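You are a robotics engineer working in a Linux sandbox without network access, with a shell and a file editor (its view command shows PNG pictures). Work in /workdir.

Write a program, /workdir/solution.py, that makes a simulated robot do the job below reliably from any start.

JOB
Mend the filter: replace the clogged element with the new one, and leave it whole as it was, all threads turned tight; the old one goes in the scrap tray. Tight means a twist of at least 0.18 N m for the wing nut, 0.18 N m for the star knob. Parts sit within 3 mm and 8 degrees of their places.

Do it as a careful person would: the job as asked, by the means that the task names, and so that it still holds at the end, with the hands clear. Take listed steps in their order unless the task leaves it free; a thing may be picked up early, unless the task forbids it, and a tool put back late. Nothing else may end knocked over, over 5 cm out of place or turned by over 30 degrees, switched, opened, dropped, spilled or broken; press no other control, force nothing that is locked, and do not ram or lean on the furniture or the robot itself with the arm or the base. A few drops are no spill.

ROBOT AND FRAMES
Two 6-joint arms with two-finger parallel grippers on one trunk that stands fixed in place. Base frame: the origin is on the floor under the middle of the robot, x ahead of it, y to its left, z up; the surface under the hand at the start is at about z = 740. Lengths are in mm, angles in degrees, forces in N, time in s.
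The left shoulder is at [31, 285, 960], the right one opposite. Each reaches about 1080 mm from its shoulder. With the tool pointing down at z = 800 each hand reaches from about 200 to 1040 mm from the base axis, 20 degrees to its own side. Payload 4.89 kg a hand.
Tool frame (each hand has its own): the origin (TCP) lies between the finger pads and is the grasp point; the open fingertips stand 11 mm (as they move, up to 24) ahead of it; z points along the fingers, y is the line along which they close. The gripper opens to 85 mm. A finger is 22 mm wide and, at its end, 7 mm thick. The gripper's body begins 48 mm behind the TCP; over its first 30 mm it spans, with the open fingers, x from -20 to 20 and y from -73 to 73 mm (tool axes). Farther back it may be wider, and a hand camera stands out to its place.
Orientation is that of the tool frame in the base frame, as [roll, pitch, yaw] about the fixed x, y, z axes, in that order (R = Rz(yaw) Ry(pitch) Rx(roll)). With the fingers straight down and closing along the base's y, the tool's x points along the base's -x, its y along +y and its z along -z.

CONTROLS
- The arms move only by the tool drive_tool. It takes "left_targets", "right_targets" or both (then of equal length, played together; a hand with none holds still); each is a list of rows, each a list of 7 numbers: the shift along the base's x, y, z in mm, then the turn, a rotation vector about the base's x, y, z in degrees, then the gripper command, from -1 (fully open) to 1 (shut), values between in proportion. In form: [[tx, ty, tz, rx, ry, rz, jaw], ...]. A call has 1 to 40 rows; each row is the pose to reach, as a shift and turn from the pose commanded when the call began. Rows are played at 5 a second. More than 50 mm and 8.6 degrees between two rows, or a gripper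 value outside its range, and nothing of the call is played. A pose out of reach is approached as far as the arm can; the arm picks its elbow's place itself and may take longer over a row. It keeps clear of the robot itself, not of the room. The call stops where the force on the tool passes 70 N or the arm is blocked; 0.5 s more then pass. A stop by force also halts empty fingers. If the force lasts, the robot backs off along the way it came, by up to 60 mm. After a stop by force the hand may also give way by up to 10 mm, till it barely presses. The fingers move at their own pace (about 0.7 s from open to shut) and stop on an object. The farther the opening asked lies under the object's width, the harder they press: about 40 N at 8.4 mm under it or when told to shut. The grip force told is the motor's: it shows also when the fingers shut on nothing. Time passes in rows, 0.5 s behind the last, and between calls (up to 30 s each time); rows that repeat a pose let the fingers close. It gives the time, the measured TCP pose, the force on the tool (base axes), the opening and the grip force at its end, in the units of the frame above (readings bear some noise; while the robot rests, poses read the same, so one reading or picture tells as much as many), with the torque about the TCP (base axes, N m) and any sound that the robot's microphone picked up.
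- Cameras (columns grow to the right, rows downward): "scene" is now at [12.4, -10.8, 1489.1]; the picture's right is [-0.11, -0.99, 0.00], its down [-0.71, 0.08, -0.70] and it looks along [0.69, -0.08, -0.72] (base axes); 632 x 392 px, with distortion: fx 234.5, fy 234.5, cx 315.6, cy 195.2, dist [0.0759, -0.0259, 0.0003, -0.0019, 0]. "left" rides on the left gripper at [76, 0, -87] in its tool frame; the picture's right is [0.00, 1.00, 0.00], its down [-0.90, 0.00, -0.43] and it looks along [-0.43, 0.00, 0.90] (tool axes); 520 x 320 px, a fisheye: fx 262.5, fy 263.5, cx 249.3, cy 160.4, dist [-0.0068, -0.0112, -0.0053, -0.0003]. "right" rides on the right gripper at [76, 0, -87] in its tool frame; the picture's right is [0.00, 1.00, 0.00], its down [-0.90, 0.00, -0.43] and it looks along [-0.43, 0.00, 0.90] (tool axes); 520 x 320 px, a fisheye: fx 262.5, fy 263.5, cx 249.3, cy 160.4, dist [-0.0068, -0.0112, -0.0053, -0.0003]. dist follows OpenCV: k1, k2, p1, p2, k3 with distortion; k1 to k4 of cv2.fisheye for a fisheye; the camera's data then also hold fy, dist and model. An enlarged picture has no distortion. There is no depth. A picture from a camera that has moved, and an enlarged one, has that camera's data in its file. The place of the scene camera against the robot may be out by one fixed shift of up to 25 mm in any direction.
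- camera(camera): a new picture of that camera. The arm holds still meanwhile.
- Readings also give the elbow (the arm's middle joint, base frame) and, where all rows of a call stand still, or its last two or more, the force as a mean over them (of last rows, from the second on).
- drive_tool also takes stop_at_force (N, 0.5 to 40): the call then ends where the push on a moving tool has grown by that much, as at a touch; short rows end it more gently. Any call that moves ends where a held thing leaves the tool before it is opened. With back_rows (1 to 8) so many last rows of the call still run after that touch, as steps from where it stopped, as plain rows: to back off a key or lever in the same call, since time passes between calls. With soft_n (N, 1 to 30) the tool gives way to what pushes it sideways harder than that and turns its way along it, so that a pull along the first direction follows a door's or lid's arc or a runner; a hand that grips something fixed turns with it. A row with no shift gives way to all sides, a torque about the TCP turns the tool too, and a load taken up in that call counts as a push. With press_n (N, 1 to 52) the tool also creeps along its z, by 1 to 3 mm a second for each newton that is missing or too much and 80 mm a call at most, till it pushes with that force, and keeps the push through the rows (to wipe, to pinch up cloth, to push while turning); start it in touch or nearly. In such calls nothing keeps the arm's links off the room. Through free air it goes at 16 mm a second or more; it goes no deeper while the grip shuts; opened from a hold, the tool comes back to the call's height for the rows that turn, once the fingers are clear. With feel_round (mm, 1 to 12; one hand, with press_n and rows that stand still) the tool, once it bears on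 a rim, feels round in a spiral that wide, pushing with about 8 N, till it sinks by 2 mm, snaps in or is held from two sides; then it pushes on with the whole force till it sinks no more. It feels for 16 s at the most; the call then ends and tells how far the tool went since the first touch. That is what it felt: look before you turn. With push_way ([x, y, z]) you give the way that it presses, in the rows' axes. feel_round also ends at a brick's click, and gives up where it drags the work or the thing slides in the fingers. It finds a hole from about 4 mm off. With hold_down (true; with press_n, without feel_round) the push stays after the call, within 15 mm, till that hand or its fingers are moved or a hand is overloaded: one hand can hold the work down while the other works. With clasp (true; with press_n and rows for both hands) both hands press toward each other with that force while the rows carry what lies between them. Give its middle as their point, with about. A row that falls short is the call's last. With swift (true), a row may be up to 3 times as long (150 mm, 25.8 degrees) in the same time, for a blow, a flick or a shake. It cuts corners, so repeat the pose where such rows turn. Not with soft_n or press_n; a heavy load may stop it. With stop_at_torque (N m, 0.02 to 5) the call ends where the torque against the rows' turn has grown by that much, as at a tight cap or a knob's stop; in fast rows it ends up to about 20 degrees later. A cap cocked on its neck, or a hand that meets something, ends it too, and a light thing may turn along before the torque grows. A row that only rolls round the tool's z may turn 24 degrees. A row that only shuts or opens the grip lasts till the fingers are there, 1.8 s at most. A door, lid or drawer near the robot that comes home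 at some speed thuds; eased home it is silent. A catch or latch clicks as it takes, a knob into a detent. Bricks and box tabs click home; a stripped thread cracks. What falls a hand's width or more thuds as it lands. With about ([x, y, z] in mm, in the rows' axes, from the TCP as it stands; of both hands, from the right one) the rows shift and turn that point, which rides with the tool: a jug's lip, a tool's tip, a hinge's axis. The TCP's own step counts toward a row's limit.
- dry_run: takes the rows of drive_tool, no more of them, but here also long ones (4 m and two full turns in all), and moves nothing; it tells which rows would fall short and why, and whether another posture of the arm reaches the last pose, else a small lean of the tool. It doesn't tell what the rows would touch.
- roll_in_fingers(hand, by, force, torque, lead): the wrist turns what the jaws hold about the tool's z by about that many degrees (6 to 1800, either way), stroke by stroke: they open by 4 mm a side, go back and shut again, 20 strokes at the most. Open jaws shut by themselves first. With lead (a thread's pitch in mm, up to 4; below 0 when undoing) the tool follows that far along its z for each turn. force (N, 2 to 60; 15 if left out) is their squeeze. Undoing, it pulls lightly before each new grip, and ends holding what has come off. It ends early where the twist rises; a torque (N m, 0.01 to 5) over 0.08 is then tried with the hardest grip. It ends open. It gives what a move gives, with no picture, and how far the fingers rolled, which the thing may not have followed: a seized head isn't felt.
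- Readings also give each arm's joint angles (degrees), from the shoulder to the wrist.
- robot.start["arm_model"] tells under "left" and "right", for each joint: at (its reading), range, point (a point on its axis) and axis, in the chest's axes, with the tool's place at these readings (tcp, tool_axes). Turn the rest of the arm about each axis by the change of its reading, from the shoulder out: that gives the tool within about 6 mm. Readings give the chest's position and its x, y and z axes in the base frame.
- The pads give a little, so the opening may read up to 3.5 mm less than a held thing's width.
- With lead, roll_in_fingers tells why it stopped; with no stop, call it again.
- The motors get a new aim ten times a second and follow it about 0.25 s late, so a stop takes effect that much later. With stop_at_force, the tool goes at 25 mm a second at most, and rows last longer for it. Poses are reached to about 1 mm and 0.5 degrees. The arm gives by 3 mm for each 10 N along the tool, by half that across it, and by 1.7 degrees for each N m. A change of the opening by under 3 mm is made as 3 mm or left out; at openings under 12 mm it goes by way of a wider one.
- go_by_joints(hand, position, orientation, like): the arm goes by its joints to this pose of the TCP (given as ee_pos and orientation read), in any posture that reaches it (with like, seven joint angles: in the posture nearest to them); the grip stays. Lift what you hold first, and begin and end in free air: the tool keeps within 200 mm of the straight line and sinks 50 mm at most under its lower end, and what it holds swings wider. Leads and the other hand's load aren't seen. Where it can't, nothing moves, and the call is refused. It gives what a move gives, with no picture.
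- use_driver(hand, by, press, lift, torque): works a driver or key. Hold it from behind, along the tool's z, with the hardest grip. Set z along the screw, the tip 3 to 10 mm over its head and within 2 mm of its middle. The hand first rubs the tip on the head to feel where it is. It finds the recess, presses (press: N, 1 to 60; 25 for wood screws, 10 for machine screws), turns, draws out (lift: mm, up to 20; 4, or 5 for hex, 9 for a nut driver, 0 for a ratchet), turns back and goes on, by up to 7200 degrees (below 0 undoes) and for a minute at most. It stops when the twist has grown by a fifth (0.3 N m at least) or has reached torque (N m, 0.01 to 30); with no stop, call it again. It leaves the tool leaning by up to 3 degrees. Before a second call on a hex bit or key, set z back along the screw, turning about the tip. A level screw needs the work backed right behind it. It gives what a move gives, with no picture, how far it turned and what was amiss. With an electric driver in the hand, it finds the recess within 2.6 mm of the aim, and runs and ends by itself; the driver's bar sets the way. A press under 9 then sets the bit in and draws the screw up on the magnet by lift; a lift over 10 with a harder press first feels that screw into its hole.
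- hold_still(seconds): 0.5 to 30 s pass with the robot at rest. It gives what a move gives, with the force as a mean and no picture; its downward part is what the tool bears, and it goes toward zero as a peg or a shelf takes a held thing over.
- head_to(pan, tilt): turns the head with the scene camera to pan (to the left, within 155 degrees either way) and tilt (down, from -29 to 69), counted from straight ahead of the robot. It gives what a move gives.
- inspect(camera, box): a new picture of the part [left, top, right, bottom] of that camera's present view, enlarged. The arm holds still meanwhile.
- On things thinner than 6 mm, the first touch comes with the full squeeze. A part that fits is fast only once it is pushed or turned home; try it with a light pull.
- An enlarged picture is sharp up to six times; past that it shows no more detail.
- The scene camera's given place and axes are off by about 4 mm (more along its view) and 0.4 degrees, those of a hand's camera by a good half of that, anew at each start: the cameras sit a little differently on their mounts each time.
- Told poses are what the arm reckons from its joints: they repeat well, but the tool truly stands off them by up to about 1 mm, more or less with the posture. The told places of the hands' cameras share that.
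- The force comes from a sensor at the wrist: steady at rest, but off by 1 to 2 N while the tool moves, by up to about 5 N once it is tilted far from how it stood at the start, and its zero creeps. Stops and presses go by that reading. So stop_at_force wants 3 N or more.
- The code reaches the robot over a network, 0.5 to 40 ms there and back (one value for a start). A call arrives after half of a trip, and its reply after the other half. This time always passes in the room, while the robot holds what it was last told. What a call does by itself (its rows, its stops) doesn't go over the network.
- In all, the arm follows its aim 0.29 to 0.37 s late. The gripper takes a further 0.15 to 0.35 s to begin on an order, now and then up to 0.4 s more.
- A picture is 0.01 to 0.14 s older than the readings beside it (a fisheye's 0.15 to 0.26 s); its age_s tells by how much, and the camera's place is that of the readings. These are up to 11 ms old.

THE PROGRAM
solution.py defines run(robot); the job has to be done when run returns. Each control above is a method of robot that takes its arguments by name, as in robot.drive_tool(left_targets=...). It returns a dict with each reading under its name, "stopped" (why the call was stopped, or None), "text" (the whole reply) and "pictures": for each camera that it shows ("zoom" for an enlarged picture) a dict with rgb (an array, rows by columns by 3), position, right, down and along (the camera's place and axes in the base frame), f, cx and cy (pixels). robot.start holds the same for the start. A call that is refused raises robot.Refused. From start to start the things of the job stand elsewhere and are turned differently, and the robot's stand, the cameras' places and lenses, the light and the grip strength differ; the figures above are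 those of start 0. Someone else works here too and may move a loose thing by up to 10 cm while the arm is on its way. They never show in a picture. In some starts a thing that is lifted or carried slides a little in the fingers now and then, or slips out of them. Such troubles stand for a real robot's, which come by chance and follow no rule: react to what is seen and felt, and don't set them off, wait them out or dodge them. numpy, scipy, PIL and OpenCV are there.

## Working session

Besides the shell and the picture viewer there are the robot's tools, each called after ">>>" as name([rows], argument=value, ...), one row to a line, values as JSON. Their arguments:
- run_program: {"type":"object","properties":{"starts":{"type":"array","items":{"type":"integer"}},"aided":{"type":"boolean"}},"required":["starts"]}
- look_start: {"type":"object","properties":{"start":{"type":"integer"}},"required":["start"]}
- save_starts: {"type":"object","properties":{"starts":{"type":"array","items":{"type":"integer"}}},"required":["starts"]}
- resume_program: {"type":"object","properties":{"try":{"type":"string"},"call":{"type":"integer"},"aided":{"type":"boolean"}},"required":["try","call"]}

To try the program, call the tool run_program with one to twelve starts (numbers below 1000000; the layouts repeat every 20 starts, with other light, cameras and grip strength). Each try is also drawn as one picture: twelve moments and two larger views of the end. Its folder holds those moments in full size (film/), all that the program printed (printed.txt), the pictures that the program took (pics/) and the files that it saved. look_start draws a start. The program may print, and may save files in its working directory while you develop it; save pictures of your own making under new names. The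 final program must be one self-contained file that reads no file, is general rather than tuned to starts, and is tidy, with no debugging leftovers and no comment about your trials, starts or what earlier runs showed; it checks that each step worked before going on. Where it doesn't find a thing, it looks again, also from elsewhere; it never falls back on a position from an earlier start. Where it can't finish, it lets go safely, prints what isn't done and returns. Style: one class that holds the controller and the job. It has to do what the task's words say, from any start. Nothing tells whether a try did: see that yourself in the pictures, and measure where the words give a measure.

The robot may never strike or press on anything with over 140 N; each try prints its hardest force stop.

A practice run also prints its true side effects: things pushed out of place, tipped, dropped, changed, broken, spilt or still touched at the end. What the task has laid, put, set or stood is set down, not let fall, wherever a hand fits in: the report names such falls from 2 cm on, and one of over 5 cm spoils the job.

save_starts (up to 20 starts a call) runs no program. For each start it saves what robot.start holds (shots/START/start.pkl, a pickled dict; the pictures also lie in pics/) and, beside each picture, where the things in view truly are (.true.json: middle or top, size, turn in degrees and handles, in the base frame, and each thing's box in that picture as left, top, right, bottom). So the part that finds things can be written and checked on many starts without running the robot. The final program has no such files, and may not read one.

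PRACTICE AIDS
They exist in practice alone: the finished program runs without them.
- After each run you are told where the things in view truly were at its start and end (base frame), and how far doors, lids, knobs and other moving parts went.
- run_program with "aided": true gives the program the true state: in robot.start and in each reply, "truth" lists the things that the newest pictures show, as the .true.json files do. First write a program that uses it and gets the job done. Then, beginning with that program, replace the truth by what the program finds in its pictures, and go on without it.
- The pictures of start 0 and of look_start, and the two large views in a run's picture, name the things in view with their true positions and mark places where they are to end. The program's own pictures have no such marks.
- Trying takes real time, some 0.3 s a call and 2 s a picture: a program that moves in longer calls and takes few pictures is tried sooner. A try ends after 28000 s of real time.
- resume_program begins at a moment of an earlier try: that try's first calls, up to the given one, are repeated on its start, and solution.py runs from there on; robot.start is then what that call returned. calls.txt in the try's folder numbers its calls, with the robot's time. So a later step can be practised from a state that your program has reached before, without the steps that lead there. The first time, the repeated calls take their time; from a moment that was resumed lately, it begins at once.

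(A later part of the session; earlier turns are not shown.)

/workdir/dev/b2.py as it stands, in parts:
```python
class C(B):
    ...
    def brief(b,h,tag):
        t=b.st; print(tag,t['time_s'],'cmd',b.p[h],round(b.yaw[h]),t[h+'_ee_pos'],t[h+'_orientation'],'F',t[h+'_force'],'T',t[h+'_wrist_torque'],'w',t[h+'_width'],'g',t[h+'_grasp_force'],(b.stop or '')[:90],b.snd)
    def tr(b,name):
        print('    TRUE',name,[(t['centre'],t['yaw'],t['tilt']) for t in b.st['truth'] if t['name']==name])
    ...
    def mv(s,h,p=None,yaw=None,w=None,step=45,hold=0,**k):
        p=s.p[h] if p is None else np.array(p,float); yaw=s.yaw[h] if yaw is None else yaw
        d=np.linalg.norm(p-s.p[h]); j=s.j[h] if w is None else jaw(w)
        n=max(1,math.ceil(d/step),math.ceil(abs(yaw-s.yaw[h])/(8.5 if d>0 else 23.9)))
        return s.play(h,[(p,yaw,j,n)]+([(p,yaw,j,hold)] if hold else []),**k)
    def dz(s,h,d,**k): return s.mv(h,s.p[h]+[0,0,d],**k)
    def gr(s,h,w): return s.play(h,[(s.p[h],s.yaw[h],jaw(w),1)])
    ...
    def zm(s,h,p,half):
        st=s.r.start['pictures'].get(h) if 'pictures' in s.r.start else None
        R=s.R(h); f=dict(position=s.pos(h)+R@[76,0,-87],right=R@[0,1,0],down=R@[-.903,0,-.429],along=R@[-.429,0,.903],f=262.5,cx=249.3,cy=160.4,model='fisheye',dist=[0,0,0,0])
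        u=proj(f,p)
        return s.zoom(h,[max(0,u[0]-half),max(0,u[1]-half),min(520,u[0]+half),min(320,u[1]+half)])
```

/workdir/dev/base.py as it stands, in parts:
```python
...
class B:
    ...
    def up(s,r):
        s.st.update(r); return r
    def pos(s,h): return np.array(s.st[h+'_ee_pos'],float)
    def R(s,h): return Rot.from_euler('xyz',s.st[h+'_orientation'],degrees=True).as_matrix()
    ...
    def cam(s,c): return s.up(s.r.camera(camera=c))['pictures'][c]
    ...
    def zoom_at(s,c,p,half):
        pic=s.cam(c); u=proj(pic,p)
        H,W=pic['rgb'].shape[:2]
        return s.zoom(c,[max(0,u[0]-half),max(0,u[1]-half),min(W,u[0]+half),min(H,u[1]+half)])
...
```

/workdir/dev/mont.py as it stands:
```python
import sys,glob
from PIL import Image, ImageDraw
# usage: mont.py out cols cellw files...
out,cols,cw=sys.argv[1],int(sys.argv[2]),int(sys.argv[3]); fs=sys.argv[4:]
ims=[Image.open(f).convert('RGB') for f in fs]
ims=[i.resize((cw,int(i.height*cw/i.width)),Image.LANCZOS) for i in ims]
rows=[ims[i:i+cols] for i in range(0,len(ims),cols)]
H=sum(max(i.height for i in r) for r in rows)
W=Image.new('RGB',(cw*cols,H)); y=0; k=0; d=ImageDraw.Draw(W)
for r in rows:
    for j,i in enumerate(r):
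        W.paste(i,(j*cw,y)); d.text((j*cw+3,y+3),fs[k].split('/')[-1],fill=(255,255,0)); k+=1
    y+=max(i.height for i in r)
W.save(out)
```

View /workdir/pics/m.png

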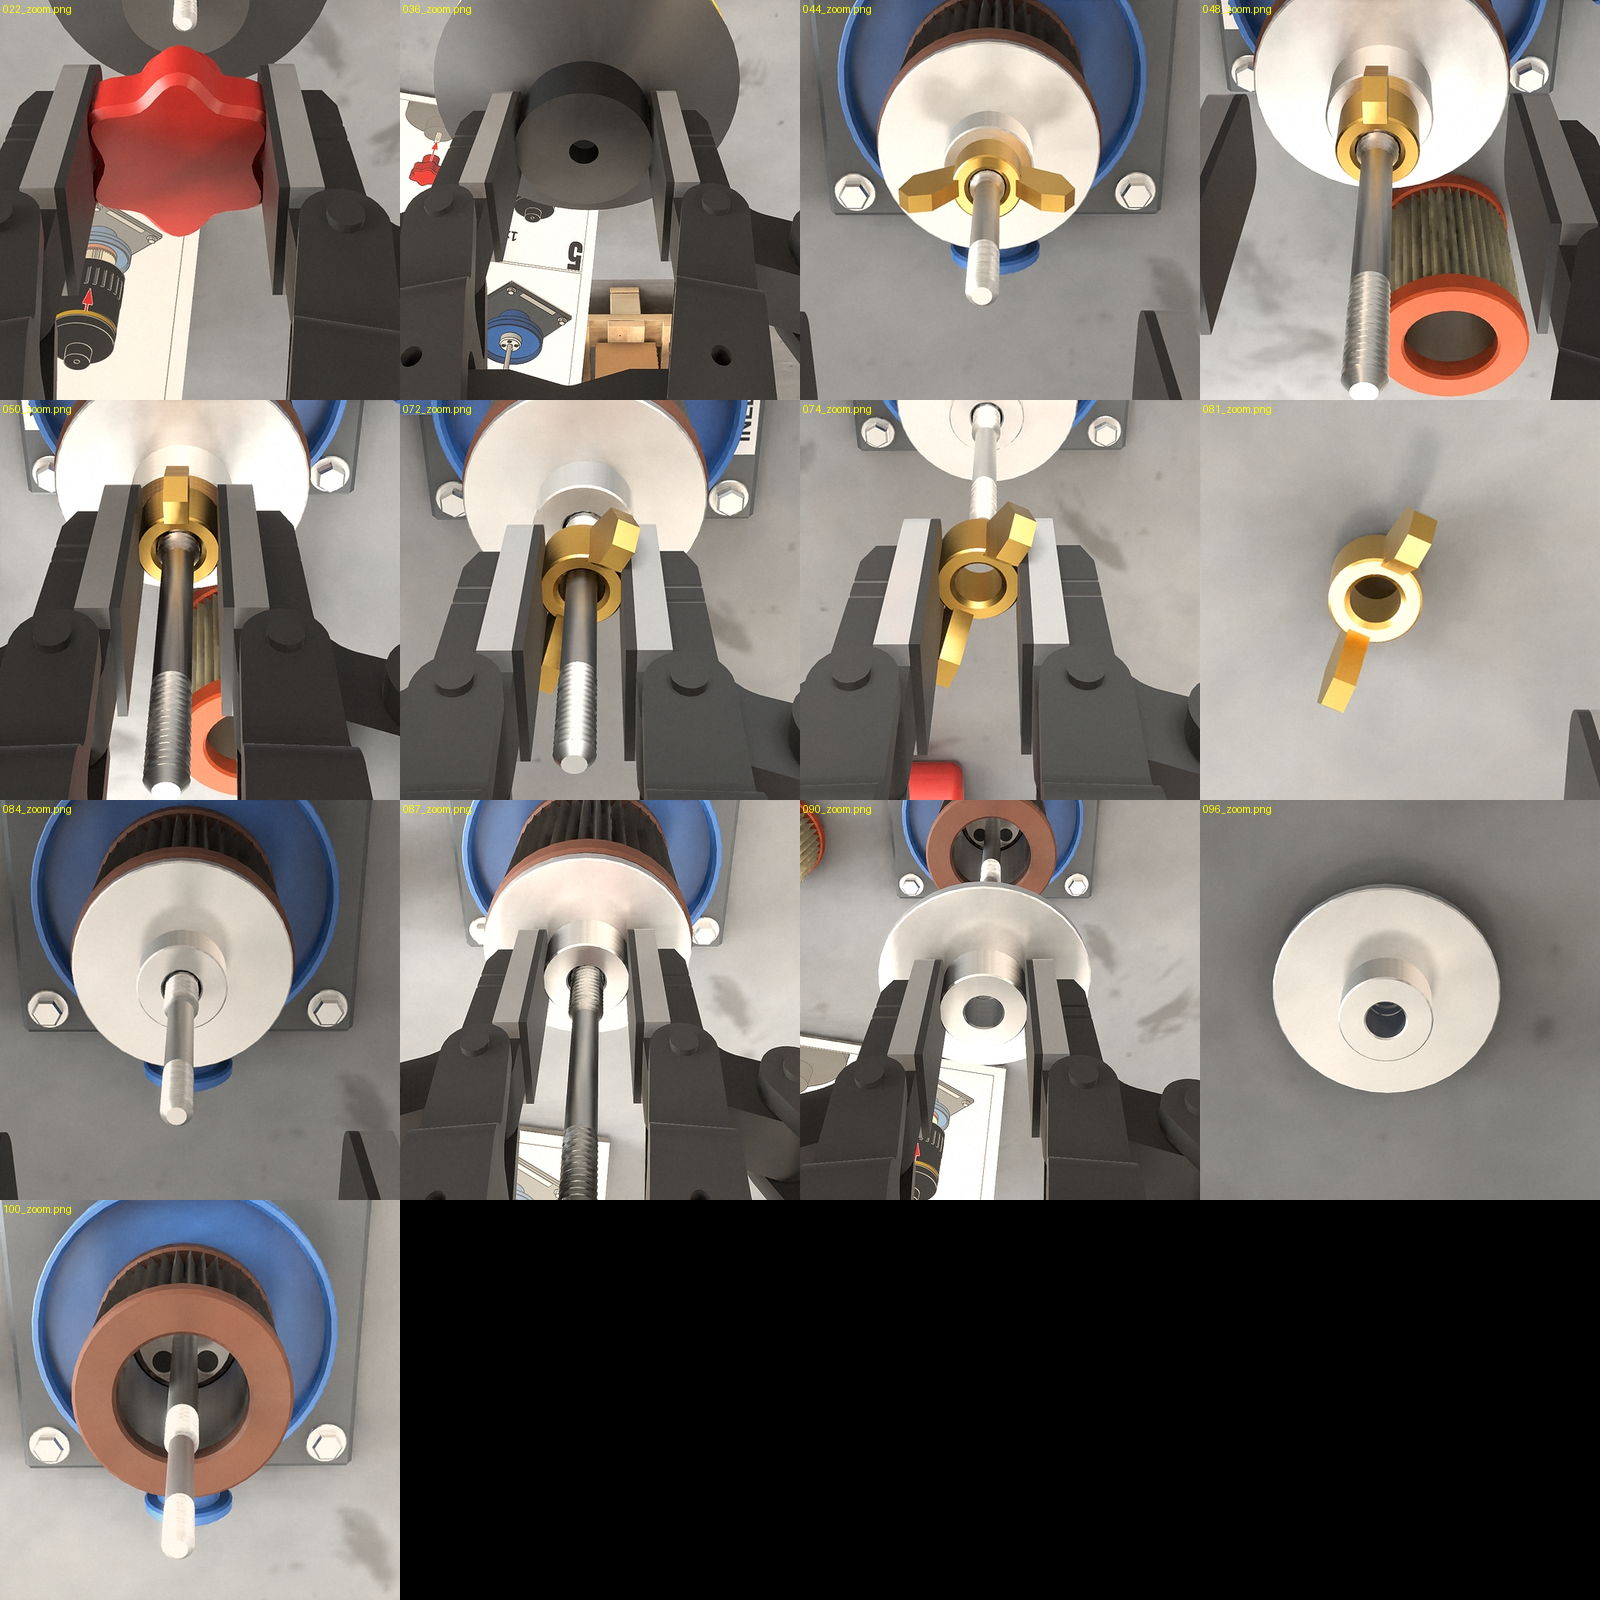

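```bash
cd /workdir; sed -n 15,20p runs/007_start0/printed.txt | cut -c1-200; cat > dev/e1.py <<'E'
def steps(b,h,z0,z1,d,tag,lim=12):
    b.mv(h,[*b.p[h][:2],z0],step=20)
    while b.p[h][2]>z1:
        b.dz(h,-d,hold=2); 
        t=b.st; print('  ',tag,b.p[h][2],t[h+'_ee_pos'],t[h+'_force'],t[h+'_wrist_torque'])
        if t[h+'_force'][2]>lim: break
def run(robot):
    b=C(robot); h='right'
    F=np.array([620,-130,0.])
    b.p[h]=F+[0,0,960]; b.yaw[h]=0
    b.mv(h,F+[0,0,890],step=20); b.zm(h,F+[0,0,850],90)
    b.gr(h,0); b.brief(h,'air')  if 0 else None
    b.gr(h,72); b.mv(h,F+[0,0,880],step=15,stop_at_force=5); b.brief(h,'above')
    b.mv(h,F+[0,0,855],step=5,stop_at_force=5); b.brief(h,'down'); b.zm(h,F+[0,0,850],120)
    b.gr(h,0); b.brief(h,'old'); b.dz(h,15,step=3,hold=2); b.brief(h,'old'); b.tr('clogged element'); b.zm(h,b.pos(h)-[0,0,15],120)
    b.dz(h,140,step=25); b.tr('clogged element'); b.zm(h,b.pos(h)-[0,0,15],120)
    O=np.array([600,80,0.])
    b.mv(h,O+[0,0,1010]); b.mv(h,O+[0,0,830]); b.mv(h,O+[0,0,790],step=3,stop_at_force=4); b.brief(h,'set')
    b.gr(h,85); b.mv(h,O+[0,0,960]); b.mv(h,F+[0,0,960]); b.zm(h,F+[0,0,800],50); b.tr('clogged element')
    E=np.array([643,-268,0.])
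    b.mv(h,E+[0,0,960]);  b.mv(h,E+[0,0,860]); b.zm(h,E+[0,0,800],80); b.mv(h,E+[0,0,810],step=15); b.gr(h,0); b.brief(h,'new')
    b.mv(h,E+[0,0,1010]); b.mv(h,F+[1,0,1010]); b.zm(h,b.pos(h)-[0,0,15],120); b.tr('new element')
    steps(b,h,868,840,3,'el'); b.zm(h,b.pos(h)-[0,0,15],120); b.tr('new element')
    b.dz(h,2); b.gr(h,75); b.mv(h,F+[0,0,960]); b.zm(h,F+[0,0,850],60); b.tr('new element')
    P=np.array([420,100,0.])
    b.mv(h,P+[0,0,960],w=45); b.mv(h,P+[0,0,800]); b.mv(h,P+[0,0,775],step=10); b.gr(h,0); b.mv(h,P+[0,0,970]); b.mv(h,F+[0,1.0,970]); b.zm(h,b.pos(h)-[0,0,25],90)
    steps(b,h,958,945,2,'pl'); steps(b,h,915,865,4,'pl'); b.zm(h,b.pos(h)-[0,0,25],90); b.tr('retaining plate')
    b.dz(h,2); b.gr(h,50); b.mv(h,F+[0,0,960]); b.zm(h,F+[0,0,850],60); b.tr('retaining plate')
    N=np.array([520,60,0.])
    b.mv(h,N+[0,0,960],-25); b.mv(h,N+[0,0,800]); b.mv(h,N+[0,0,765.5],step=10); b.gr(h,0); b.brief(h,'nut'); b.mv(h,N+[0,0,960]); b.mv(h,F+[0.7,0,960],90); b.zm(h,b.pos(h)-[0,0,25],70)
    steps(b,h,947,936,2,'nut'); steps(b,h,908,880,2,'nut',6); b.zm(h,b.pos(h)-[0,0,25],70); b.tr('wing nut')
E
sed -i 's/    b.gr(h,0); b.brief(h,.air.)  if 0 else None//' dev/e1.py
cat dev/base.py dev/b2.py dev/e1.py > solution.py
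```

```text
nut 103.2 cmd [ 620. -130.  886.] -90 [619.9, -129.9, 885.7] [-179.8, -0.2, 90.2] F [-0.6, 0.1, 0.4] T [-0.02, 0.05, -0.03] w 16.0 g 39.4  []
    TRUE wing nut [([620.0, -130.0, 870.0], -90.0, 0)]
undo0 106.5 cmd [ 620.   -130.    889.62] 90 [619.8, -129.9, 886.5] [179.9, -0.1, -90.0] F [0.9, 0.1, -8.0] T [0.03, 0.03, -0.02] w 16.0 g 39.7  []
undo1 113.5 cmd [ 620.   -130.    890.25] 90 [619.7, -130.0, 887.4] [-179.8, 0.1, -90.1] F [0.3, -0.5, -8.9] T [0.12, 0.0, 0.01] w 16.0 g 39.8  []
undo2 120.5 cmd [ 620.   -130.    890.88] 90 [619.7, -130.0, 887.9] [-179.9, 0.1, -90.0] F [-0.4, -0.1, -9.5] T [0.02, -0.08, -0.02] w 16.0 g 39.8  []
undo3 127.5 cmd [ 620.  -130.   891.5] 90 [619.9, -129.8, 888.5] [179.9, 0.0, -90.0] F [0.5, -0.2, -8.9] T [0.1, 0.0, -0.02] w 16.0 g 39.6  []
```

>>> resume_program(try="007_start0", call=75, aided=true)

```text
start 0: the program ran to its end; ended at 352 s after 106 calls; force stops 3, the hardest at 85 N; side effects: none; picture: runs/008_start0/film.png
truly, at the start (base frame, mm): new element middle [643.0, -268.0, 772.0], turned 146.0 degrees; filter hood middle [620.0, -130.0, 843.0], turned -90.0 degrees; star knob middle [620.0, -130.0, 919.0], turned -90.0 degrees; scrap top [700.0, 230.0, 744.0], turned -90.0 degrees
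truly, at the end (base frame, mm): new element middle [643.0, -268.0, 772.0], turned 146.0 degrees; retaining plate middle [420.0, 100.0, 750.0], turned -90.0 degrees; filter hood middle [470.0, -250.0, 803.0], turned -90.0 degrees; wing nut middle [520.0, 60.0, 750.0], turned -25.0 degrees; star knob middle [471.0, -30.0, 753.0], turned -1.0 degrees; clogged element middle [620.0, -130.0, 812.0], turned -90.0 degrees; scrap top [700.0, 230.0, 744.0], turned -90.0 degrees; leaflet middle [887.0, -346.0, 873.0], turned -102.0 degrees
 903.0 [640.9, -336.2, 902.6] [-0.1, -0.6, 0.3] [0.06, -0.02, 0.0]
   pl 899.0 [641.0, -336.3, 898.6] [0.4, -0.3, 0.6] [0.05, 0.05, -0.01]
   pl 895.0 [641.0, -336.2, 894.7] [0.7, -0.2, -0.1] [0.01, 0.08, 0.0]
   pl 891.0 [641.0, -336.3, 890.7] [-0.1, 0.3, 0.7] [-0.05, -0.02, 0.0]
   pl 887.0 [641.0, -336.3, 886.6] [0.0, -0.7, -0.2] [0.09, -0.01, -0.01]
   pl 883.0 [641.0, -336.4, 882.5] [0.8, -0.9, 0.9] [0.12, 0.11, -0.01]
   pl 879.0 [641.1, -336.4, 878.7] [0.3, -0.9, 0.2] [0.12, 0.03, -0.01]
   pl 875.0 [641.1, -336.3, 874.6] [0.4, -1.2, 0.9] [0.18, 0.04, 0.0]
   pl 871.0 [641.1, -336.4, 870.6] [0.1, -0.7, 0.3] [0.1, 0.01, 0.0]
   pl 867.0 [640.9, -336.5, 866.5] [1.2, 0.1, 0.1] [-0.02, 0.14, -0.02]
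   pl 863.0 [641.1, -336.5, 862.5] [0.5, -0.1, 1.3] [0.03, 0.07, 0.0]
    TRUE retaining plate []
    TRUE retaining plate [([420.0, 100.0, 750.0], -90.0, 0)]
nut 320.2 cmd [520.   60.  765.5] -25 [540.8, -147.2, 765.2] [-177.6, -0.2, 154.8] F [0.6, -0.4, 0.0] T [0.07, 0.07, -0.01] w 0.0 g 31.4  ['stops so far: 3, the hardest at 85 N']
   nut 945.0 [641.1, -337.3, 944.6] [1.1, -0.2, 0.4] [0.02, 0.14, 0.01]
   nut 943.0 [641.8, -337.3, 942.7] [0.8, -0.5, 0.2] [0.05, 0.1, 0.0]
   nut 941.0 [641.6, -337.3, 940.7] [0.8, -0.5, -0.5] [0.05, 0.09, 0.01]
   nut 939.0 [641.8, -337.3, 938.6] [0.5, -0.9, 0.0] [0.11, 0.05, 0.0]
   nut 937.0 [642.0, -337.2, 936.7] [0.2, 0.4, 0.4] [-0.06, 0.02, 0.02]
   nut 935.0 [641.8, -337.4, 934.9] [0.6, 0.1, 0.2] [-0.01, 0.08, 0.01]
   nut 906.0 [641.5, -337.2, 905.8] [0.5, -0.1, 0.5] [0.02, 0.06, 0.02]
   nut 904.0 [641.4, -337.2, 904.2] [0.5, -0.5, 0.2] [0.05, 0.06, 0.0]
   nut 902.0 [641.5, -337.2, 901.9] [0.1, -0.5, 0.2] [0.07, 0.01, 0.0]
   nut 900.0 [641.5, -337.1, 899.9] [0.1, -0.7, 0.3] [0.11, 0.0, 0.0]
   nut 898.0 [641.4, -337.2, 897.8] [0.5, -0.5, 0.6] [0.08, 0.05, 0.02]
   nut 896.0 [641.4, -337.3, 895.8] [0.4, -0.6, 0.0] [0.08, 0.05, 0.01]
   nut 894.0 [641.5, -337.3, 894.0] [0.2, -0.4, 0.8] [0.05, 0.02, 0.02]
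   nut 892.0 [641.3, -337.1, 892.1] [1.2, -0.2, 0.7] [0.01, 0.17, 0.0]
   nut 890.0 [641.5, -337.1, 890.1] [0.9, -0.4, 0.3] [0.05, 0.12, 0.01]
   nut 888.0 [641.3, -337.2, 887.9] [0.9, -0.6, 0.6] [0.06, 0.12, -0.01]
   nut 886.0 [641.5, -337.4, 886.0] [1.1, -0.8, 0.0] [0.1, 0.14, 0.01]
   nut 884.0 [641.4, -337.0, 883.9] [0.7, -0.3, 0.4] [0.02, 0.09, 0.0]
   nut 882.0 [641.4, -337.0, 882.0] [0.9, 0.1, 0.0] [-0.02, 0.11, 0.0]
   nut 880.0 [641.4, -337.2, 880.0] [0.9, 0.0, 0.4] [-0.01, 0.13, 0.0]
    TRUE wing nut []
```

```bash
cd /workdir; cat runs/008_start0/printed.txt | cut -c1-170 | head -50; tail -2 runs/008_start0/calls.txt; cd /workdir/runs/008_start0/pics; python3 ../../../dev/mont.py /workdir/pics/m.png 5 330 $(ls *_zoom.png | tail -14) 
```

```text
above 230.6 cmd [ 620. -130.  880.] 0 [619.6, -129.7, 880.8] [179.9, 0.1, 179.8] F [0.7, -1.4, 0.6] T [0.2, 0.09, 0.01] w 72.4 g 0.0  []
down 231.9 cmd [ 620.  -130.   870.6] 0 [620.1, -130.0, 870.6] [179.9, 0.1, 179.8] F [-0.3, -1.2, 0.7] T [0.18, -0.03, 0.0] w 72.4 g 0.1 stopped in row 4 (right hand): th
old 233.8 cmd [ 620.  -130.   870.6] 0 [620.1, -129.9, 870.6] [179.9, 0.1, 179.8] F [0.0, -1.4, 0.7] T [0.07, 0.01, -0.03] w 7.6 g 40.1  []
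old 235.8 cmd [ 620.  -130.   885.6] 0 [620.1, -129.9, 870.6] [179.9, 0.0, 179.8] F [8.1, 2.4, -33.4] T [0.1, -0.22, 0.03] w 7.6 g 39.7  []
    TRUE clogged element [([620.0, -130.0, 812.0], -90.0, 0)]
    TRUE clogged element [([620.0, -130.0, 812.0], -90.0, 0)]
set 239.9 cmd [600.   80.  872.1] -1 [620.0, -129.5, 872.1] [-178.8, -0.4, 178.7] F [-0.1, -4.8, 0.3] T [0.63, 0.38, 0.08] w 8.0 g 39.6 stopped in row 2 (right hand): the
    TRUE clogged element [([620.0, -130.0, 812.0], -90.0, 0)]
new 250.4 cmd [ 643. -268.  810.] -1 [663.8, -475.3, 809.5] [-177.6, -0.5, 178.7] F [0.1, -1.2, 0.0] T [0.18, -0.01, 0.0] w 0.0 g 31.6  ['stops so far: 3, the hardest at 
    TRUE new element [([643.0, -268.0, 772.0], 146.0, 0)]
   el 865.0 [642.0, -337.8, 864.6] [0.1, -1.0, 0.4] [0.13, 0.0, 0.0]
   el 862.0 [641.8, -337.7, 861.7] [0.6, -1.1, 0.7] [0.16, 0.07, 0.0]
   el 859.0 [641.8, -337.6, 858.7] [0.1, -1.0, 0.1] [0.12, 0.0, 0.01]
   el 856.0 [641.8, -337.7, 855.5] [-0.1, -0.7, 0.1] [0.1, -0.03, 0.0]
   el 853.0 [641.8, -337.8, 852.5] [1.0, -1.3, 0.9] [0.17, 0.12, 0.0]
   el 850.0 [641.7, -337.8, 849.5] [0.9, -1.1, 0.7] [0.15, 0.11, 0.0]
   el 847.0 [641.9, -337.8, 846.5] [0.7, -1.5, 0.3] [0.21, 0.09, -0.01]
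   el 844.0 [641.8, -337.8, 843.7] [0.5, -0.6, 0.5] [0.09, 0.06, -0.01]
   el 841.0 [641.9, -337.9, 840.3] [0.7, -0.4, 0.4] [0.06, 0.08, 0.0]
   el 838.0 [641.9, -337.0, 838.0] [0.0, -0.5, 0.6] [0.07, -0.03, 0.01]
    TRUE new element [([643.0, -268.0, 772.0], 146.0, 0)]
    TRUE new element [([643.0, -268.0, 772.0], 146.0, 0)]
   pl 956.0 [640.8, -336.2, 955.3] [0.8, -0.5, -0.4] [0.07, 0.09, -0.01]
   pl 954.0 [640.8, -336.0, 953.7] [1.1, -0.6, 0.1] [0.07, 0.14, 0.0]
   pl 952.0 [640.7, -336.2, 951.7] [0.8, -0.7, 0.0] [0.11, 0.09, 0.0]
   pl 950.0 [640.6, -336.3, 949.8] [0.8, -0.2, 0.4] [0.02, 0.09, -0.01]
   pl 948.0 [640.6, -336.5, 947.6] [0.7, -0.2, 0.4] [0.02, 0.09, -0.01]
   pl 946.0 [640.7, -336.2, 945.7] [0.1, -0.6, 0.0] [0.09, 0.01, 0.01]
   pl 944.0 [640.8, -336.3, 943.6] [0.4, -0.8, 0.5] [0.11, 0.06, -0.01]
   pl 911.0 [641.1, -336.2, 910.6] [0.5, -0.3, -0.1] [0.04, 0.07, -0.01]
   pl 907.0 [640.8, -336.2, 906.8] [0.6, -0.5, -0.2] [0.07, 0.06, 0.01]
   pl 903.0 [640.9, -336.2, 902.6] [-0.1, -0.6, 0.3] [0.06, -0.02, 0.0]
   pl 899.0 [641.0, -336.3, 898.6] [0.4, -0.3, 0.6] [0.05, 0.05, -0.01]
   pl 895.0 [641.0, -336.2, 894.7] [0.7, -0.2, -0.1] [0.01, 0.08, 0.0]
   pl 891.0 [641.0, -336.3, 890.7] [-0.1, 0.3, 0.7] [-0.05, -0.02, 0.0]
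   pl 887.0 [641.0, -336.3, 886.6] [0.0, -0.7, -0.2] [0.09, -0.01, -0.01]
   pl 883.0 [641.0, -336.4, 882.5] [0.8, -0.9, 0.9] [0.12, 0.11, -0.01]
   pl 879.0 [641.1, -336.4, 878.7] [0.3, -0.9, 0.2] [0.12, 0.03, -0.01]
   pl 875.0 [641.1, -336.3, 874.6] [0.4, -1.2, 0.9] [0.18, 0.04, 0.0]
   pl 871.0 [641.1, -336.4, 870.6] [0.1, -0.7, 0.3] [0.1, 0.01, 0.0]
   pl 867.0 [640.9, -336.5, 866.5] [1.2, 0.1, 0.1] [-0.02, 0.14, -0.02]
   pl 863.0 [641.1, -336.5, 862.5] [0.5, -0.1, 1.3] [0.03, 0.07, 0.0]
    TRUE retaining plate []
    TRUE retaining plate [([420.0, 100.0, 750.0], -90.0, 0)]
nut 320.2 cmd [520.   60.  765.5] -25 [540.8, -147.2, 765.2] [-177.6, -0.2, 154.8] F [0.6, -0.4, 0.0] T [0.07, 0.07, -0.01] w 0.0 g 31.4  ['stops so far: 3, the hardest a
   nut 945.0 [641.1, -337.3, 944.6] [1.1, -0.2, 0.4] [0.02, 0.14, 0.01]
   nut 943.0 [641.8, -337.3, 942.7] [0.8, -0.5, 0.2] [0.05, 0.1, 0.0]
   nut 941.0 [641.6, -337.3, 940.7] [0.8, -0.5, -0.5] [0.05, 0.09, 0.01]
   nut 939.0 [641.8, -337.3, 938.6] [0.5, -0.9, 0.0] [0.11, 0.05, 0.0]
   nut 937.0 [642.0, -337.2, 936.7] [0.2, 0.4, 0.4] [-0.06, 0.02, 0.02]
180 352.0 s drive_tool
181 352.0 s inspect
```

View /workdir/pics/m.png

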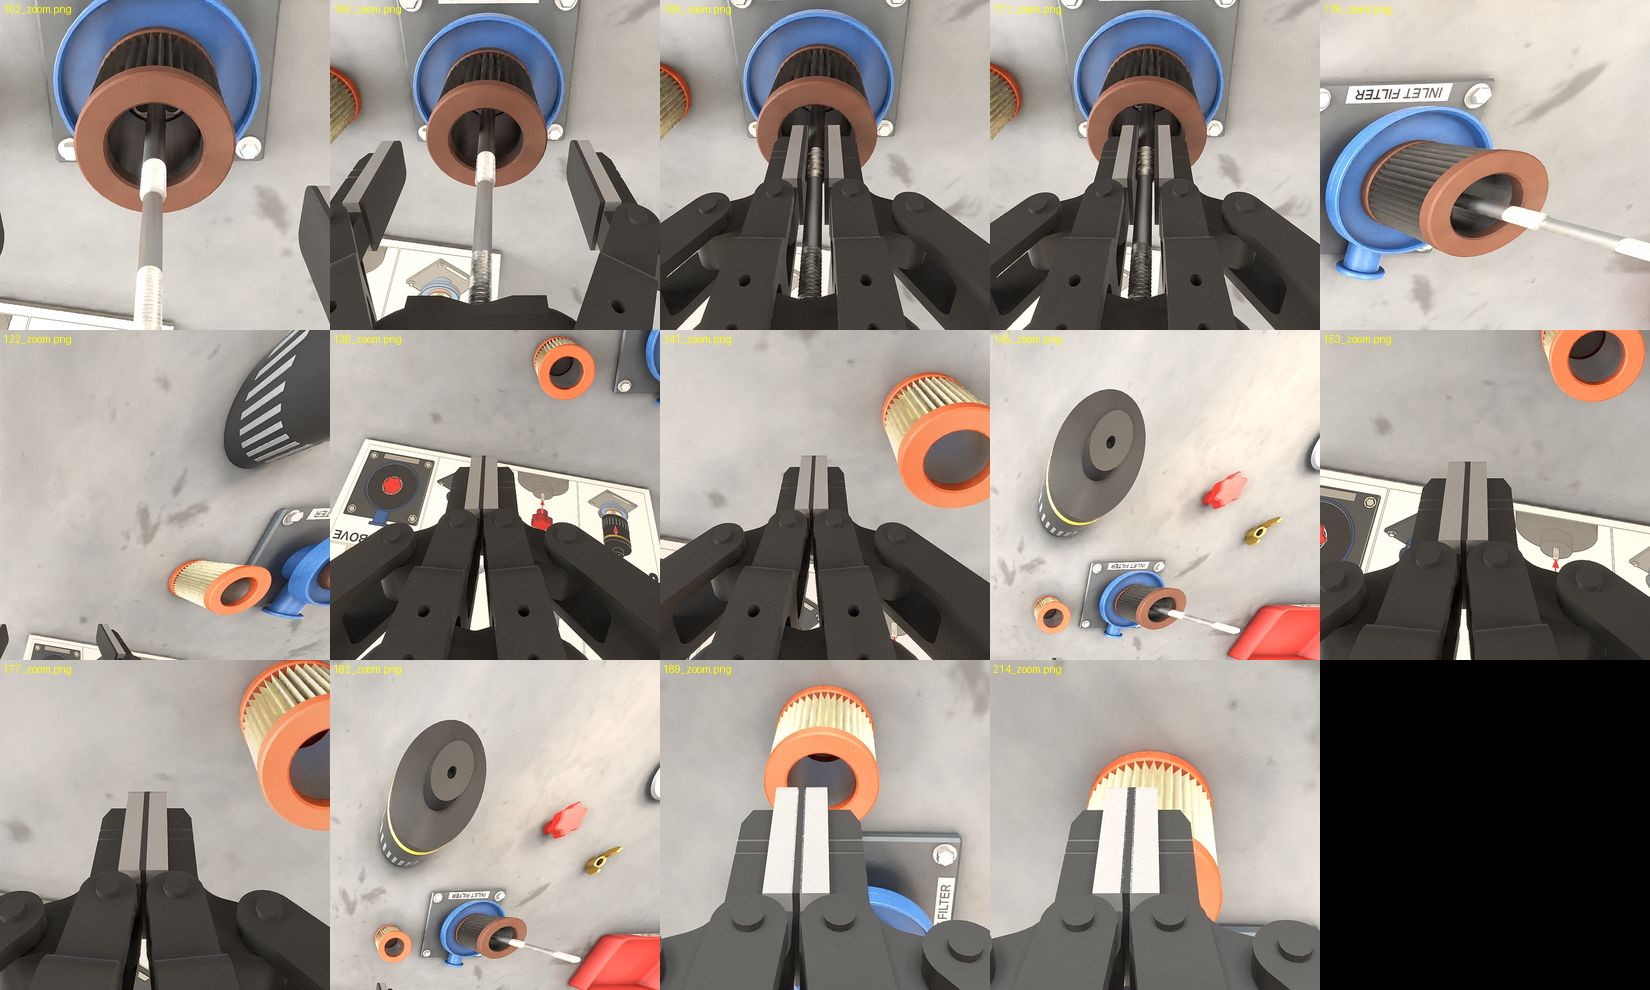

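```bash
cd /workdir; cat > dev/e1.py <<'E'
def get(b,n):
    for t in b.st['truth']:
        if t['name']==n: return t
def run(robot):
    b=C(robot)
    t=get(b,'new element'); E=np.array(t['centre'])*[1,1,0]; F=np.array(get(b,'star knob')['centre'])*[1,1,0]
    h='left' if E[1]>F[1] else 'right'; sg=1 if h=='left' else -1
    b.mv(h,E+[0,0,1080],0); b.mv(h,E+[0,0,900]); b.cam(h)
    t=get(b,'new element'); E2=np.array(t['centre'])*[1,1,0]
    if np.linalg.norm(E2-E)>2: print('moved at hover',E2-E)
    E=E2; b.mv(h,E+[0,0,860]); b.mv(h,E+[0,0,835]); 
    t=get(b,'new element'); E2=np.array(t['centre'])*[1,1,0]
    if np.linalg.norm(E2-E)>2: print('moved low',E2-E); return
    b.mv(h,E+[0,0,806],step=15); b.gr(h,0)
    last=None
    for d in ([0,0,820],[0,0,1000],[-100,0,1040],[-150,sg*150,1040],[-150,0,1040],[0,0,1000],[0,0,840],[0,0,1000],[-100,sg*100,1040],[0,0,1000],[0,0,830]):
        b.mv(h,E+d); t=get(b,'new element')
        rel=np.round(np.array(t['centre'])-b.pos(h))
        if last is None or np.abs(rel-last).max()>1.5 or b.stop: print(b.st['time_s'],d,rel,t['tilt'],t['yaw'],b.st[h+'_width'],b.st[h+'_grasp_force'],b.stop,b.snd)
        last=rel
        if b.st[h+'_width']<40: b.cam(h); b.cam('scene'); print(get(b,'new element')); return
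    b.cam(h);  t=get(b,'new element'); print('end',np.round(np.array(t['centre'])-b.pos(h)),t['tilt'])
    b.mv(h,E+[0,0,790],step=3,stop_at_force=4); b.gr(h,85); b.dz(h,50)
E
cat dev/base.py dev/b2.py dev/e1.py > solution.py
```

```text
(no output)
```

>>> run_program(starts=[1,2,3,4,5,6,7,8,9,10,11,12], aided=true)

```text
start 1: the program ran to its end; ended at 29 s after 22 calls; force stops 0; side effects: none; picture: runs/009_start1/film.png
truly, at the start (base frame, mm): new element middle [634.0, -236.0, 772.0], turned -144.0 degrees; filter hood middle [620.0, -80.0, 843.0], turned -90.0 degrees; star knob middle [620.0, -80.0, 919.0], turned -90.0 degrees; scrap top [700.0, 280.0, 744.0], turned -90.0 degrees
truly, at the end (base frame, mm): new element middle [634.0, -236.0, 772.0], turned -144.0 degrees; filter hood middle [620.0, -80.0, 843.0], turned -90.0 degrees; star knob middle [620.0, -80.0, 919.0], turned -90.0 degrees; scrap top [700.0, 280.0, 744.0], turned -90.0 degrees; leaflet middle [907.0, -286.0, 873.0], turned -84.0 degrees
9.0 [0, 0, 820] [ -1.  -1. -34.] 0 -144.0 58.0 36.1 None []
end [  0.  -1. -34.] 0

start 2: the program ran to its end; ended at 31 s after 22 calls; force stops 0; side effects: none; picture: runs/009_start2/film.png
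truly, at the start (base frame, mm): new element middle [763.0, -249.0, 772.0], turned -66.0 degrees; filter hood middle [720.0, 70.0, 843.0], turned -90.0 degrees; star knob middle [720.0, 70.0, 919.0], turned -90.0 degrees; scrap top [800.0, 430.0, 744.0], turned -90.0 degrees
truly, at the end (base frame, mm): new element middle [763.0, -249.0, 772.0], turned -66.0 degrees; filter hood middle [720.0, 70.0, 843.0], turned -90.0 degrees; star knob middle [720.0, 70.0, 919.0], turned -90.0 degrees; scrap top [800.0, 430.0, 744.0], turned -90.0 degrees; leaflet middle [1031.0, -122.0, 873.0], turned -96.0 degrees
9.6 [0, 0, 820] [ -0.   0. -34.] 0 -66.0 57.7 39.5 None []
end [  0.   0. -34.] 0

start 3: the program ran to its end; ended at 30 s after 22 calls; force stops 0; side effects: none; picture: runs/009_start3/film.png
truly, at the start (base frame, mm): new element middle [665.0, -200.0, 772.0], turned 91.0 degrees; filter hood middle [620.0, -30.0, 843.0], turned -90.0 degrees; star knob middle [620.0, -30.0, 919.0], turned -90.0 degrees; scrap top [700.0, 330.0, 744.0], turned -90.0 degrees
truly, at the end (base frame, mm): new element middle [666.0, -200.0, 772.0], turned 91.0 degrees; filter hood middle [620.0, -30.0, 843.0], turned -90.0 degrees; star knob middle [620.0, -30.0, 919.0], turned -90.0 degrees; scrap top [700.0, 330.0, 744.0], turned -90.0 degrees; leaflet middle [938.0, -148.0, 873.0], turned -87.0 degrees
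9.5 [0, 0, 820] [  0.  -0. -34.] 0 91.0 58.0 31.9 None []
end [ -0.  -0. -34.] 0

start 4: the program ran to its end; ended at 29 s after 22 calls; force stops 0; side effects: none; picture: runs/009_start4/film.png
truly, at the start (base frame, mm): new element middle [671.0, 304.0, 772.0], turned -136.0 degrees; filter hood middle [780.0, 30.0, 843.0], turned 90.0 degrees; star knob middle [780.0, 30.0, 919.0], turned 90.0 degrees; scrap top [700.0, -330.0, 744.0], turned 90.0 degrees; leaflet middle [489.0, 287.0, 873.0], turned 94.0 degrees; scrap tray middle [700.0, -330.0, 755.0], turned 90.0 degrees
truly, at the end (base frame, mm): new element middle [671.0, 304.0, 772.0], turned -136.0 degrees; filter hood middle [780.0, 30.0, 843.0], turned 90.0 degrees; star knob middle [780.0, 30.0, 919.0], turned 90.0 degrees; scrap top [700.0, -330.0, 744.0], turned 90.0 degrees; leaflet middle [489.0, 287.0, 873.0], turned 94.0 degrees; scrap tray middle [700.0, -330.0, 755.0], turned 90.0 degrees
8.1 [0, 0, 820] [  0.   0. -34.] 0 -136.0 57.2 33.6 None []
end [  1.  -0. -34.] 0

start 5: the program ran to its end; ended at 28 s after 22 calls; force stops 0; side effects: none; picture: runs/009_start5/film.png
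truly, at the start (base frame, mm): new element middle [627.0, -263.0, 772.0], turned -169.0 degrees; filter hood middle [670.0, 20.0, 843.0], turned -90.0 degrees; star knob middle [670.0, 20.0, 919.0], turned -90.0 degrees; scrap top [750.0, 380.0, 744.0], turned -90.0 degrees
truly, at the end (base frame, mm): new element middle [628.0, -263.0, 772.0], turned -169.0 degrees; filter hood middle [670.0, 20.0, 843.0], turned -90.0 degrees; star knob middle [670.0, 20.0, 919.0], turned -90.0 degrees; scrap top [750.0, 380.0, 744.0], turned -90.0 degrees; leaflet middle [948.0, -98.0, 873.0], turned -92.0 degrees
8.7 [0, 0, 820] [  0.  -0. -34.] 0 -169.0 57.6 37.3 None []
end [  1.  -1. -34.] 0

start 6: the program ran to its end; ended at 27 s after 22 calls; force stops 0; side effects: none; picture: runs/009_start6/film.png
truly, at the start (base frame, mm): new element middle [727.0, -138.0, 772.0], turned -59.0 degrees; filter hood middle [670.0, 20.0, 843.0], turned -90.0 degrees; star knob middle [670.0, 20.0, 919.0], turned -90.0 degrees; scrap top [750.0, 380.0, 744.0], turned -90.0 degrees; scrap tray middle [750.0, 380.0, 755.0], turned -90.0 degrees
truly, at the end (base frame, mm): new element middle [727.0, -138.0, 772.0], turned -60.0 degrees; filter hood middle [670.0, 20.0, 843.0], turned -90.0 degrees; star knob middle [670.0, 20.0, 919.0], turned -90.0 degrees; scrap top [750.0, 380.0, 744.0], turned -90.0 degrees; leaflet middle [960.0, -178.0, 873.0], turned -77.0 degrees; scrap tray middle [750.0, 380.0, 755.0], turned -90.0 degrees
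8.5 [0, 0, 820] [  1.   0. -34.] 0 -59.0 57.5 41.1 None []
end [  1.   0. -34.] 0

start 7: the program ran to its end; ended at 29 s after 22 calls; force stops 0; side effects: none; picture: runs/009_start7/film.png
truly, at the start (base frame, mm): new element middle [609.0, -360.0, 772.0], turned -112.0 degrees; filter hood middle [670.0, -130.0, 843.0], turned -90.0 degrees; star knob middle [670.0, -130.0, 919.0], turned -90.0 degrees; scrap top [750.0, 230.0, 744.0], turned -90.0 degrees; scrap tray middle [750.0, 230.0, 755.0], turned -90.0 degrees
truly, at the end (base frame, mm): new element middle [610.0, -360.0, 772.0], turned -116.0 degrees; filter hood middle [670.0, -130.0, 843.0], turned -90.0 degrees; star knob middle [670.0, -130.0, 919.0], turned -90.0 degrees; scrap top [750.0, 230.0, 744.0], turned -90.0 degrees; leaflet middle [946.0, -253.0, 873.0], turned -96.0 degrees; scrap tray middle [750.0, 230.0, 755.0], turned -90.0 degrees
9.1 [0, 0, 820] [  0.   0. -34.] 0 -112.0 57.9 44.0 None []
19.3 [0, 0, 1000] [ -0.   0. -41.] 1 -116.0 57.6 44.2 None []
end [  0.  -0. -41.] 1

start 8: the program ran to its end; ended at 29 s after 22 calls; force stops 0; side effects: none; picture: runs/009_start8/film.png
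truly, at the start (base frame, mm): new element middle [585.0, -451.0, 772.0], turned 20.0 degrees; filter hood middle [620.0, -130.0, 843.0], turned -90.0 degrees; star knob middle [620.0, -130.0, 919.0], turned -90.0 degrees; scrap top [700.0, 230.0, 744.0], turned -90.0 degrees; scrap tray middle [700.0, 230.0, 755.0], turned -90.0 degrees
truly, at the end (base frame, mm): new element middle [585.0, -451.0, 772.0], turned 20.0 degrees; filter hood middle [620.0, -130.0, 843.0], turned -90.0 degrees; star knob middle [620.0, -130.0, 919.0], turned -90.0 degrees; scrap top [700.0, 230.0, 744.0], turned -90.0 degrees; leaflet middle [900.0, -254.0, 873.0], turned -103.0 degrees; scrap tray middle [700.0, 230.0, 755.0], turned -90.0 degrees
9.3 [0, 0, 820] [ -1.  -0. -34.] 0 20.0 58.1 35.7 None []
end [ -0.   1. -34.] 0

start 9: the program ran to its end; ended at 32 s after 22 calls; force stops 0; side effects: none; picture: runs/009_start9/film.png
truly, at the start (base frame, mm): new element middle [818.0, 309.0, 772.0], turned 63.0 degrees; filter hood middle [780.0, 30.0, 843.0], turned 90.0 degrees; star knob middle [780.0, 30.0, 919.0], turned 90.0 degrees; scrap top [700.0, -330.0, 744.0], turned 90.0 degrees; leaflet middle [542.0, 291.0, 873.0], turned 92.0 degrees
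truly, at the end (base frame, mm): new element middle [818.0, 310.0, 772.0], turned 63.0 degrees; filter hood middle [780.0, 30.0, 843.0], turned 90.0 degrees; star knob middle [780.0, 30.0, 919.0], turned 90.0 degrees; scrap top [700.0, -330.0, 744.0], turned 90.0 degrees; leaflet middle [542.0, 291.0, 873.0], turned 92.0 degrees
9.8 [0, 0, 820] [  0.   0. -34.] 0 63.0 57.2 40.3 None []
end [  0.   0. -34.] 0

start 10: the program ran to its end; ended at 31 s after 22 calls; force stops 0; side effects: none; picture: runs/009_start10/film.png
truly, at the start (base frame, mm): new element middle [678.0, -368.0, 772.0], turned -105.0 degrees; filter hood middle [620.0, 20.0, 843.0], turned -90.0 degrees; star knob middle [620.0, 20.0, 919.0], turned -90.0 degrees; scrap top [700.0, 380.0, 744.0], turned -90.0 degrees
truly, at the end (base frame, mm): new element middle [678.0, -368.0, 772.0], turned -105.0 degrees; filter hood middle [620.0, 20.0, 843.0], turned -90.0 degrees; star knob middle [620.0, 20.0, 919.0], turned -90.0 degrees; scrap top [700.0, 380.0, 744.0], turned -90.0 degrees; leaflet middle [950.0, -152.0, 873.0], turned -90.0 degrees
9.3 [0, 0, 820] [ -0.   0. -34.] 0 -105.0 58.1 37.5 None []
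end [ -0.  -0. -34.] 0

start 11: the program ran to its end; ended at 29 s after 22 calls; force stops 0; side effects: none; picture: runs/009_start11/film.png
truly, at the start (base frame, mm): new element middle [549.0, -233.0, 772.0], turned -99.0 degrees; filter hood middle [620.0, 20.0, 843.0], turned -90.0 degrees; star knob middle [620.0, 20.0, 919.0], turned -90.0 degrees; scrap top [700.0, 380.0, 744.0], turned -90.0 degrees; scrap tray middle [700.0, 380.0, 755.0], turned -90.0 degrees; leaflet middle [859.0, -250.0, 873.0], turned -83.0 degrees
truly, at the end (base frame, mm): new element middle [549.0, -233.0, 772.0], turned -99.0 degrees; filter hood middle [620.0, 20.0, 843.0], turned -90.0 degrees; star knob middle [620.0, 20.0, 919.0], turned -90.0 degrees; scrap top [700.0, 380.0, 744.0], turned -90.0 degrees; leaflet middle [859.0, -250.0, 873.0], turned -83.0 degrees; scrap tray middle [700.0, 380.0, 755.0], turned -90.0 degrees
9.3 [0, 0, 820] [ -1.   0. -34.] 0 -99.0 57.4 27.5 None []
end [ -1.   0. -34.] 0

start 12: the program ran to its end; ended at 32 s after 22 calls; force stops 0; side effects: none; picture: runs/009_start12/film.png
truly, at the start (base frame, mm): new element middle [673.0, 204.0, 772.0], turned -8.0 degrees; filter hood middle [830.0, 180.0, 843.0], turned 90.0 degrees; star knob middle [830.0, 180.0, 919.0], turned 90.0 degrees; scrap top [750.0, -180.0, 744.0], turned 90.0 degrees; scrap tray middle [750.0, -180.0, 755.0], turned 90.0 degrees
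truly, at the end (base frame, mm): new element middle [672.0, 204.0, 772.0], turned -8.0 degrees; filter hood middle [830.0, 180.0, 843.0], turned 90.0 degrees; star knob middle [830.0, 180.0, 919.0], turned 90.0 degrees; scrap top [750.0, -180.0, 744.0], turned 90.0 degrees; leaflet middle [590.0, 587.0, 873.0], turned 83.0 degrees; scrap tray middle [750.0, -180.0, 755.0], turned 90.0 degrees
10.6 [0, 0, 820] [ -0.   0. -34.] 0 -8.0 57.3 25.7 None []
end [  0.   0. -33.] 0
```

```bash
cd /workdir; ls runs
```

```text
002_start0
003_start0
004_start0
005_start0
006_start0
007_start0
008_start0
009_start1
009_start10
009_start11
009_start12
009_start2
009_start3
009_start4
009_start5
009_start6
009_start7
009_start8
009_start9
```

```bash
cd /workdir; cat > dev/b3.py <<'E'
import re
DOWN=np.diag([-1.,1,-1])
def att(yaw,lean=0): return Rot.from_euler('yz',[lean,yaw],degrees=True).as_matrix()@DOWN
class D(C):
    def __init__(s,robot):
        C.__init__(s,robot); s.Rc={h:s.R(h) for h in s.j}; s.lean={h:0 for h in s.j}; s.stop=None; s.snd=[]
    def turnto(s,h,p,yaw,lean):
        p=np.array(p,float); R1=att(yaw,lean); rv=Rot.from_matrix(R1@s.Rc[h].T).as_rotvec(degrees=True); d=p-s.p[h]
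        n=max(1,math.ceil(np.linalg.norm(d)/45),math.ceil(np.linalg.norm(rv)/8.5))
        r=s.up(s.r.drive_tool(**{h+'_targets':[[*map(float,d*i/n),*map(float,rv*i/n),float(s.j[h])] for i in range(1,n+1)]}))
        s.stop=r['stopped']; assert not s.stop, s.stop
        s.p[h],s.yaw[h],s.Rc[h],s.lean[h]=p,yaw,R1,lean
    def play(s,h,keys,**k):
        y=s.yaw[h]; r=C.play(s,h,keys,**k)
        s.Rc[h]=Rot.from_euler('z',s.yaw[h]-y,degrees=True).as_matrix()@s.Rc[h]
        if s.stop and 'as much as was asked' not in s.stop: print('STOP',s.stop)
        assert not s.stop or k, s.stop
        return r
def steps(b,h,z0,z1,d,tag,lim=12):
    b.mv(h,[*b.p[h][:2],z0],step=20,stop_at_force=12)
    if b.stop: b.brief(h,'early')
    while b.p[h][2]>z1:
        b.dz(h,-d,hold=2); 
        t=b.st; print('  ',tag,b.p[h][2],t[h+'_ee_pos'],t[h+'_force'],t[h+'_wrist_torque'],b.snd)
        if t[h+'_force'][2]>lim: break
E
cat > dev/e1.py <<'E'
def run(robot):
    b=D(robot); h='right'
    F=np.array([620,-130,0.]); off=np.array([0,-8,0.])
    b.p[h]=F+[0,0,960]; b.yaw[h]=0; b.Rc[h]=att(0)
    b.gr(h,76); b.turnto(h,F+off+[0,0,950],-90,25); b.brief(h,'tilted'); b.zm(h,F+[0,0,850],90)
    b.mv(h,F+off+[0,0,843],step=5,stop_at_force=5); b.brief(h,'down'); assert not b.stop; b.zm(h,F+[0,0,850],120); b.zoom_at('scene',F+[0,0,880],30)
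    b.gr(h,0); b.brief(h,'old'); b.dz(h,4,hold=2); b.brief(h,'old'); b.dz(h,11,step=3,hold=2); b.brief(h,'old'); b.tr('clogged element')
    b.dz(h,140,step=25); b.tr('clogged element'); b.zm(h,b.pos(h)-[0,0,15],120)
    O=np.array([620,60,0.])
    b.mv(h,O+[0,0,1000]); b.mv(h,O+[0,0,815]); b.mv(h,O+[0,0,790],step=3,stop_at_force=4); b.brief(h,'set')
    b.gr(h,85); b.mv(h,O+[0,0,960]); b.mv(h,F+off+[0,0,960]); b.zm(h,F+[0,0,800],50); b.tr('clogged element')
    E=np.array([643,-268,0.])
    b.mv(h,E+off+[0,0,960]);  b.mv(h,E+off+[0,0,860]); b.zm(h,E+[0,0,800],80); b.mv(h,E+off+[0,0,803],step=15); b.gr(h,0); b.brief(h,'new')
    b.mv(h,E+off+[0,0,1000]); b.mv(h,F+off+[1.5,0,1000]); b.zm(h,b.pos(h)-[0,0,15],120); b.tr('new element')
    steps(b,h,858,835,2,'el'); b.zm(h,b.pos(h)-[0,0,15],120); b.tr('new element')
    b.dz(h,2); b.gr(h,75); b.mv(h,F+off+[0,0,960]); b.turnto(h,F+[0,0,960],0,0); b.zm(h,F+[0,0,850],60); b.tr('new element')
    P=np.array([420,100,0.])
    b.mv(h,P+[0,0,960],w=45); b.mv(h,P+[0,0,800]); b.mv(h,P+[0,0,776],step=10); b.gr(h,0); b.mv(h,P+[0,0,970]); b.mv(h,F+[0,1.0,970]); b.zm(h,b.pos(h)-[0,0,25],90)
    steps(b,h,957,947,2,'pl'); steps(b,h,912,898,3,'pl');  steps(b,h,884,870,2,'pl',6); b.zm(h,b.pos(h)-[0,0,25],90); b.tr('retaining plate')
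    b.dz(h,1); b.gr(h,50); b.mv(h,F+[0,0,960]); b.zm(h,F+[0,0,850],60); b.tr('retaining plate')
    N=np.array([520,60,0.])
    b.mv(h,N+[0,0,960],-25); b.mv(h,N+[0,0,800]); b.mv(h,N+[0,0,765.5],step=10); b.gr(h,0); b.brief(h,'nut'); b.mv(h,N+[0,0,960]); b.mv(h,F+[0.7,0,960],90); b.zm(h,b.pos(h)-[0,0,25],70)
    steps(b,h,947,938,2,'nut'); steps(b,h,903,880,2,'nut',6); b.zm(h,b.pos(h)-[0,0,25],70); b.tr('wing nut')
E
cat dev/base.py dev/b2.py dev/b3.py dev/e1.py > solution.py
```

```text
(no output)
```

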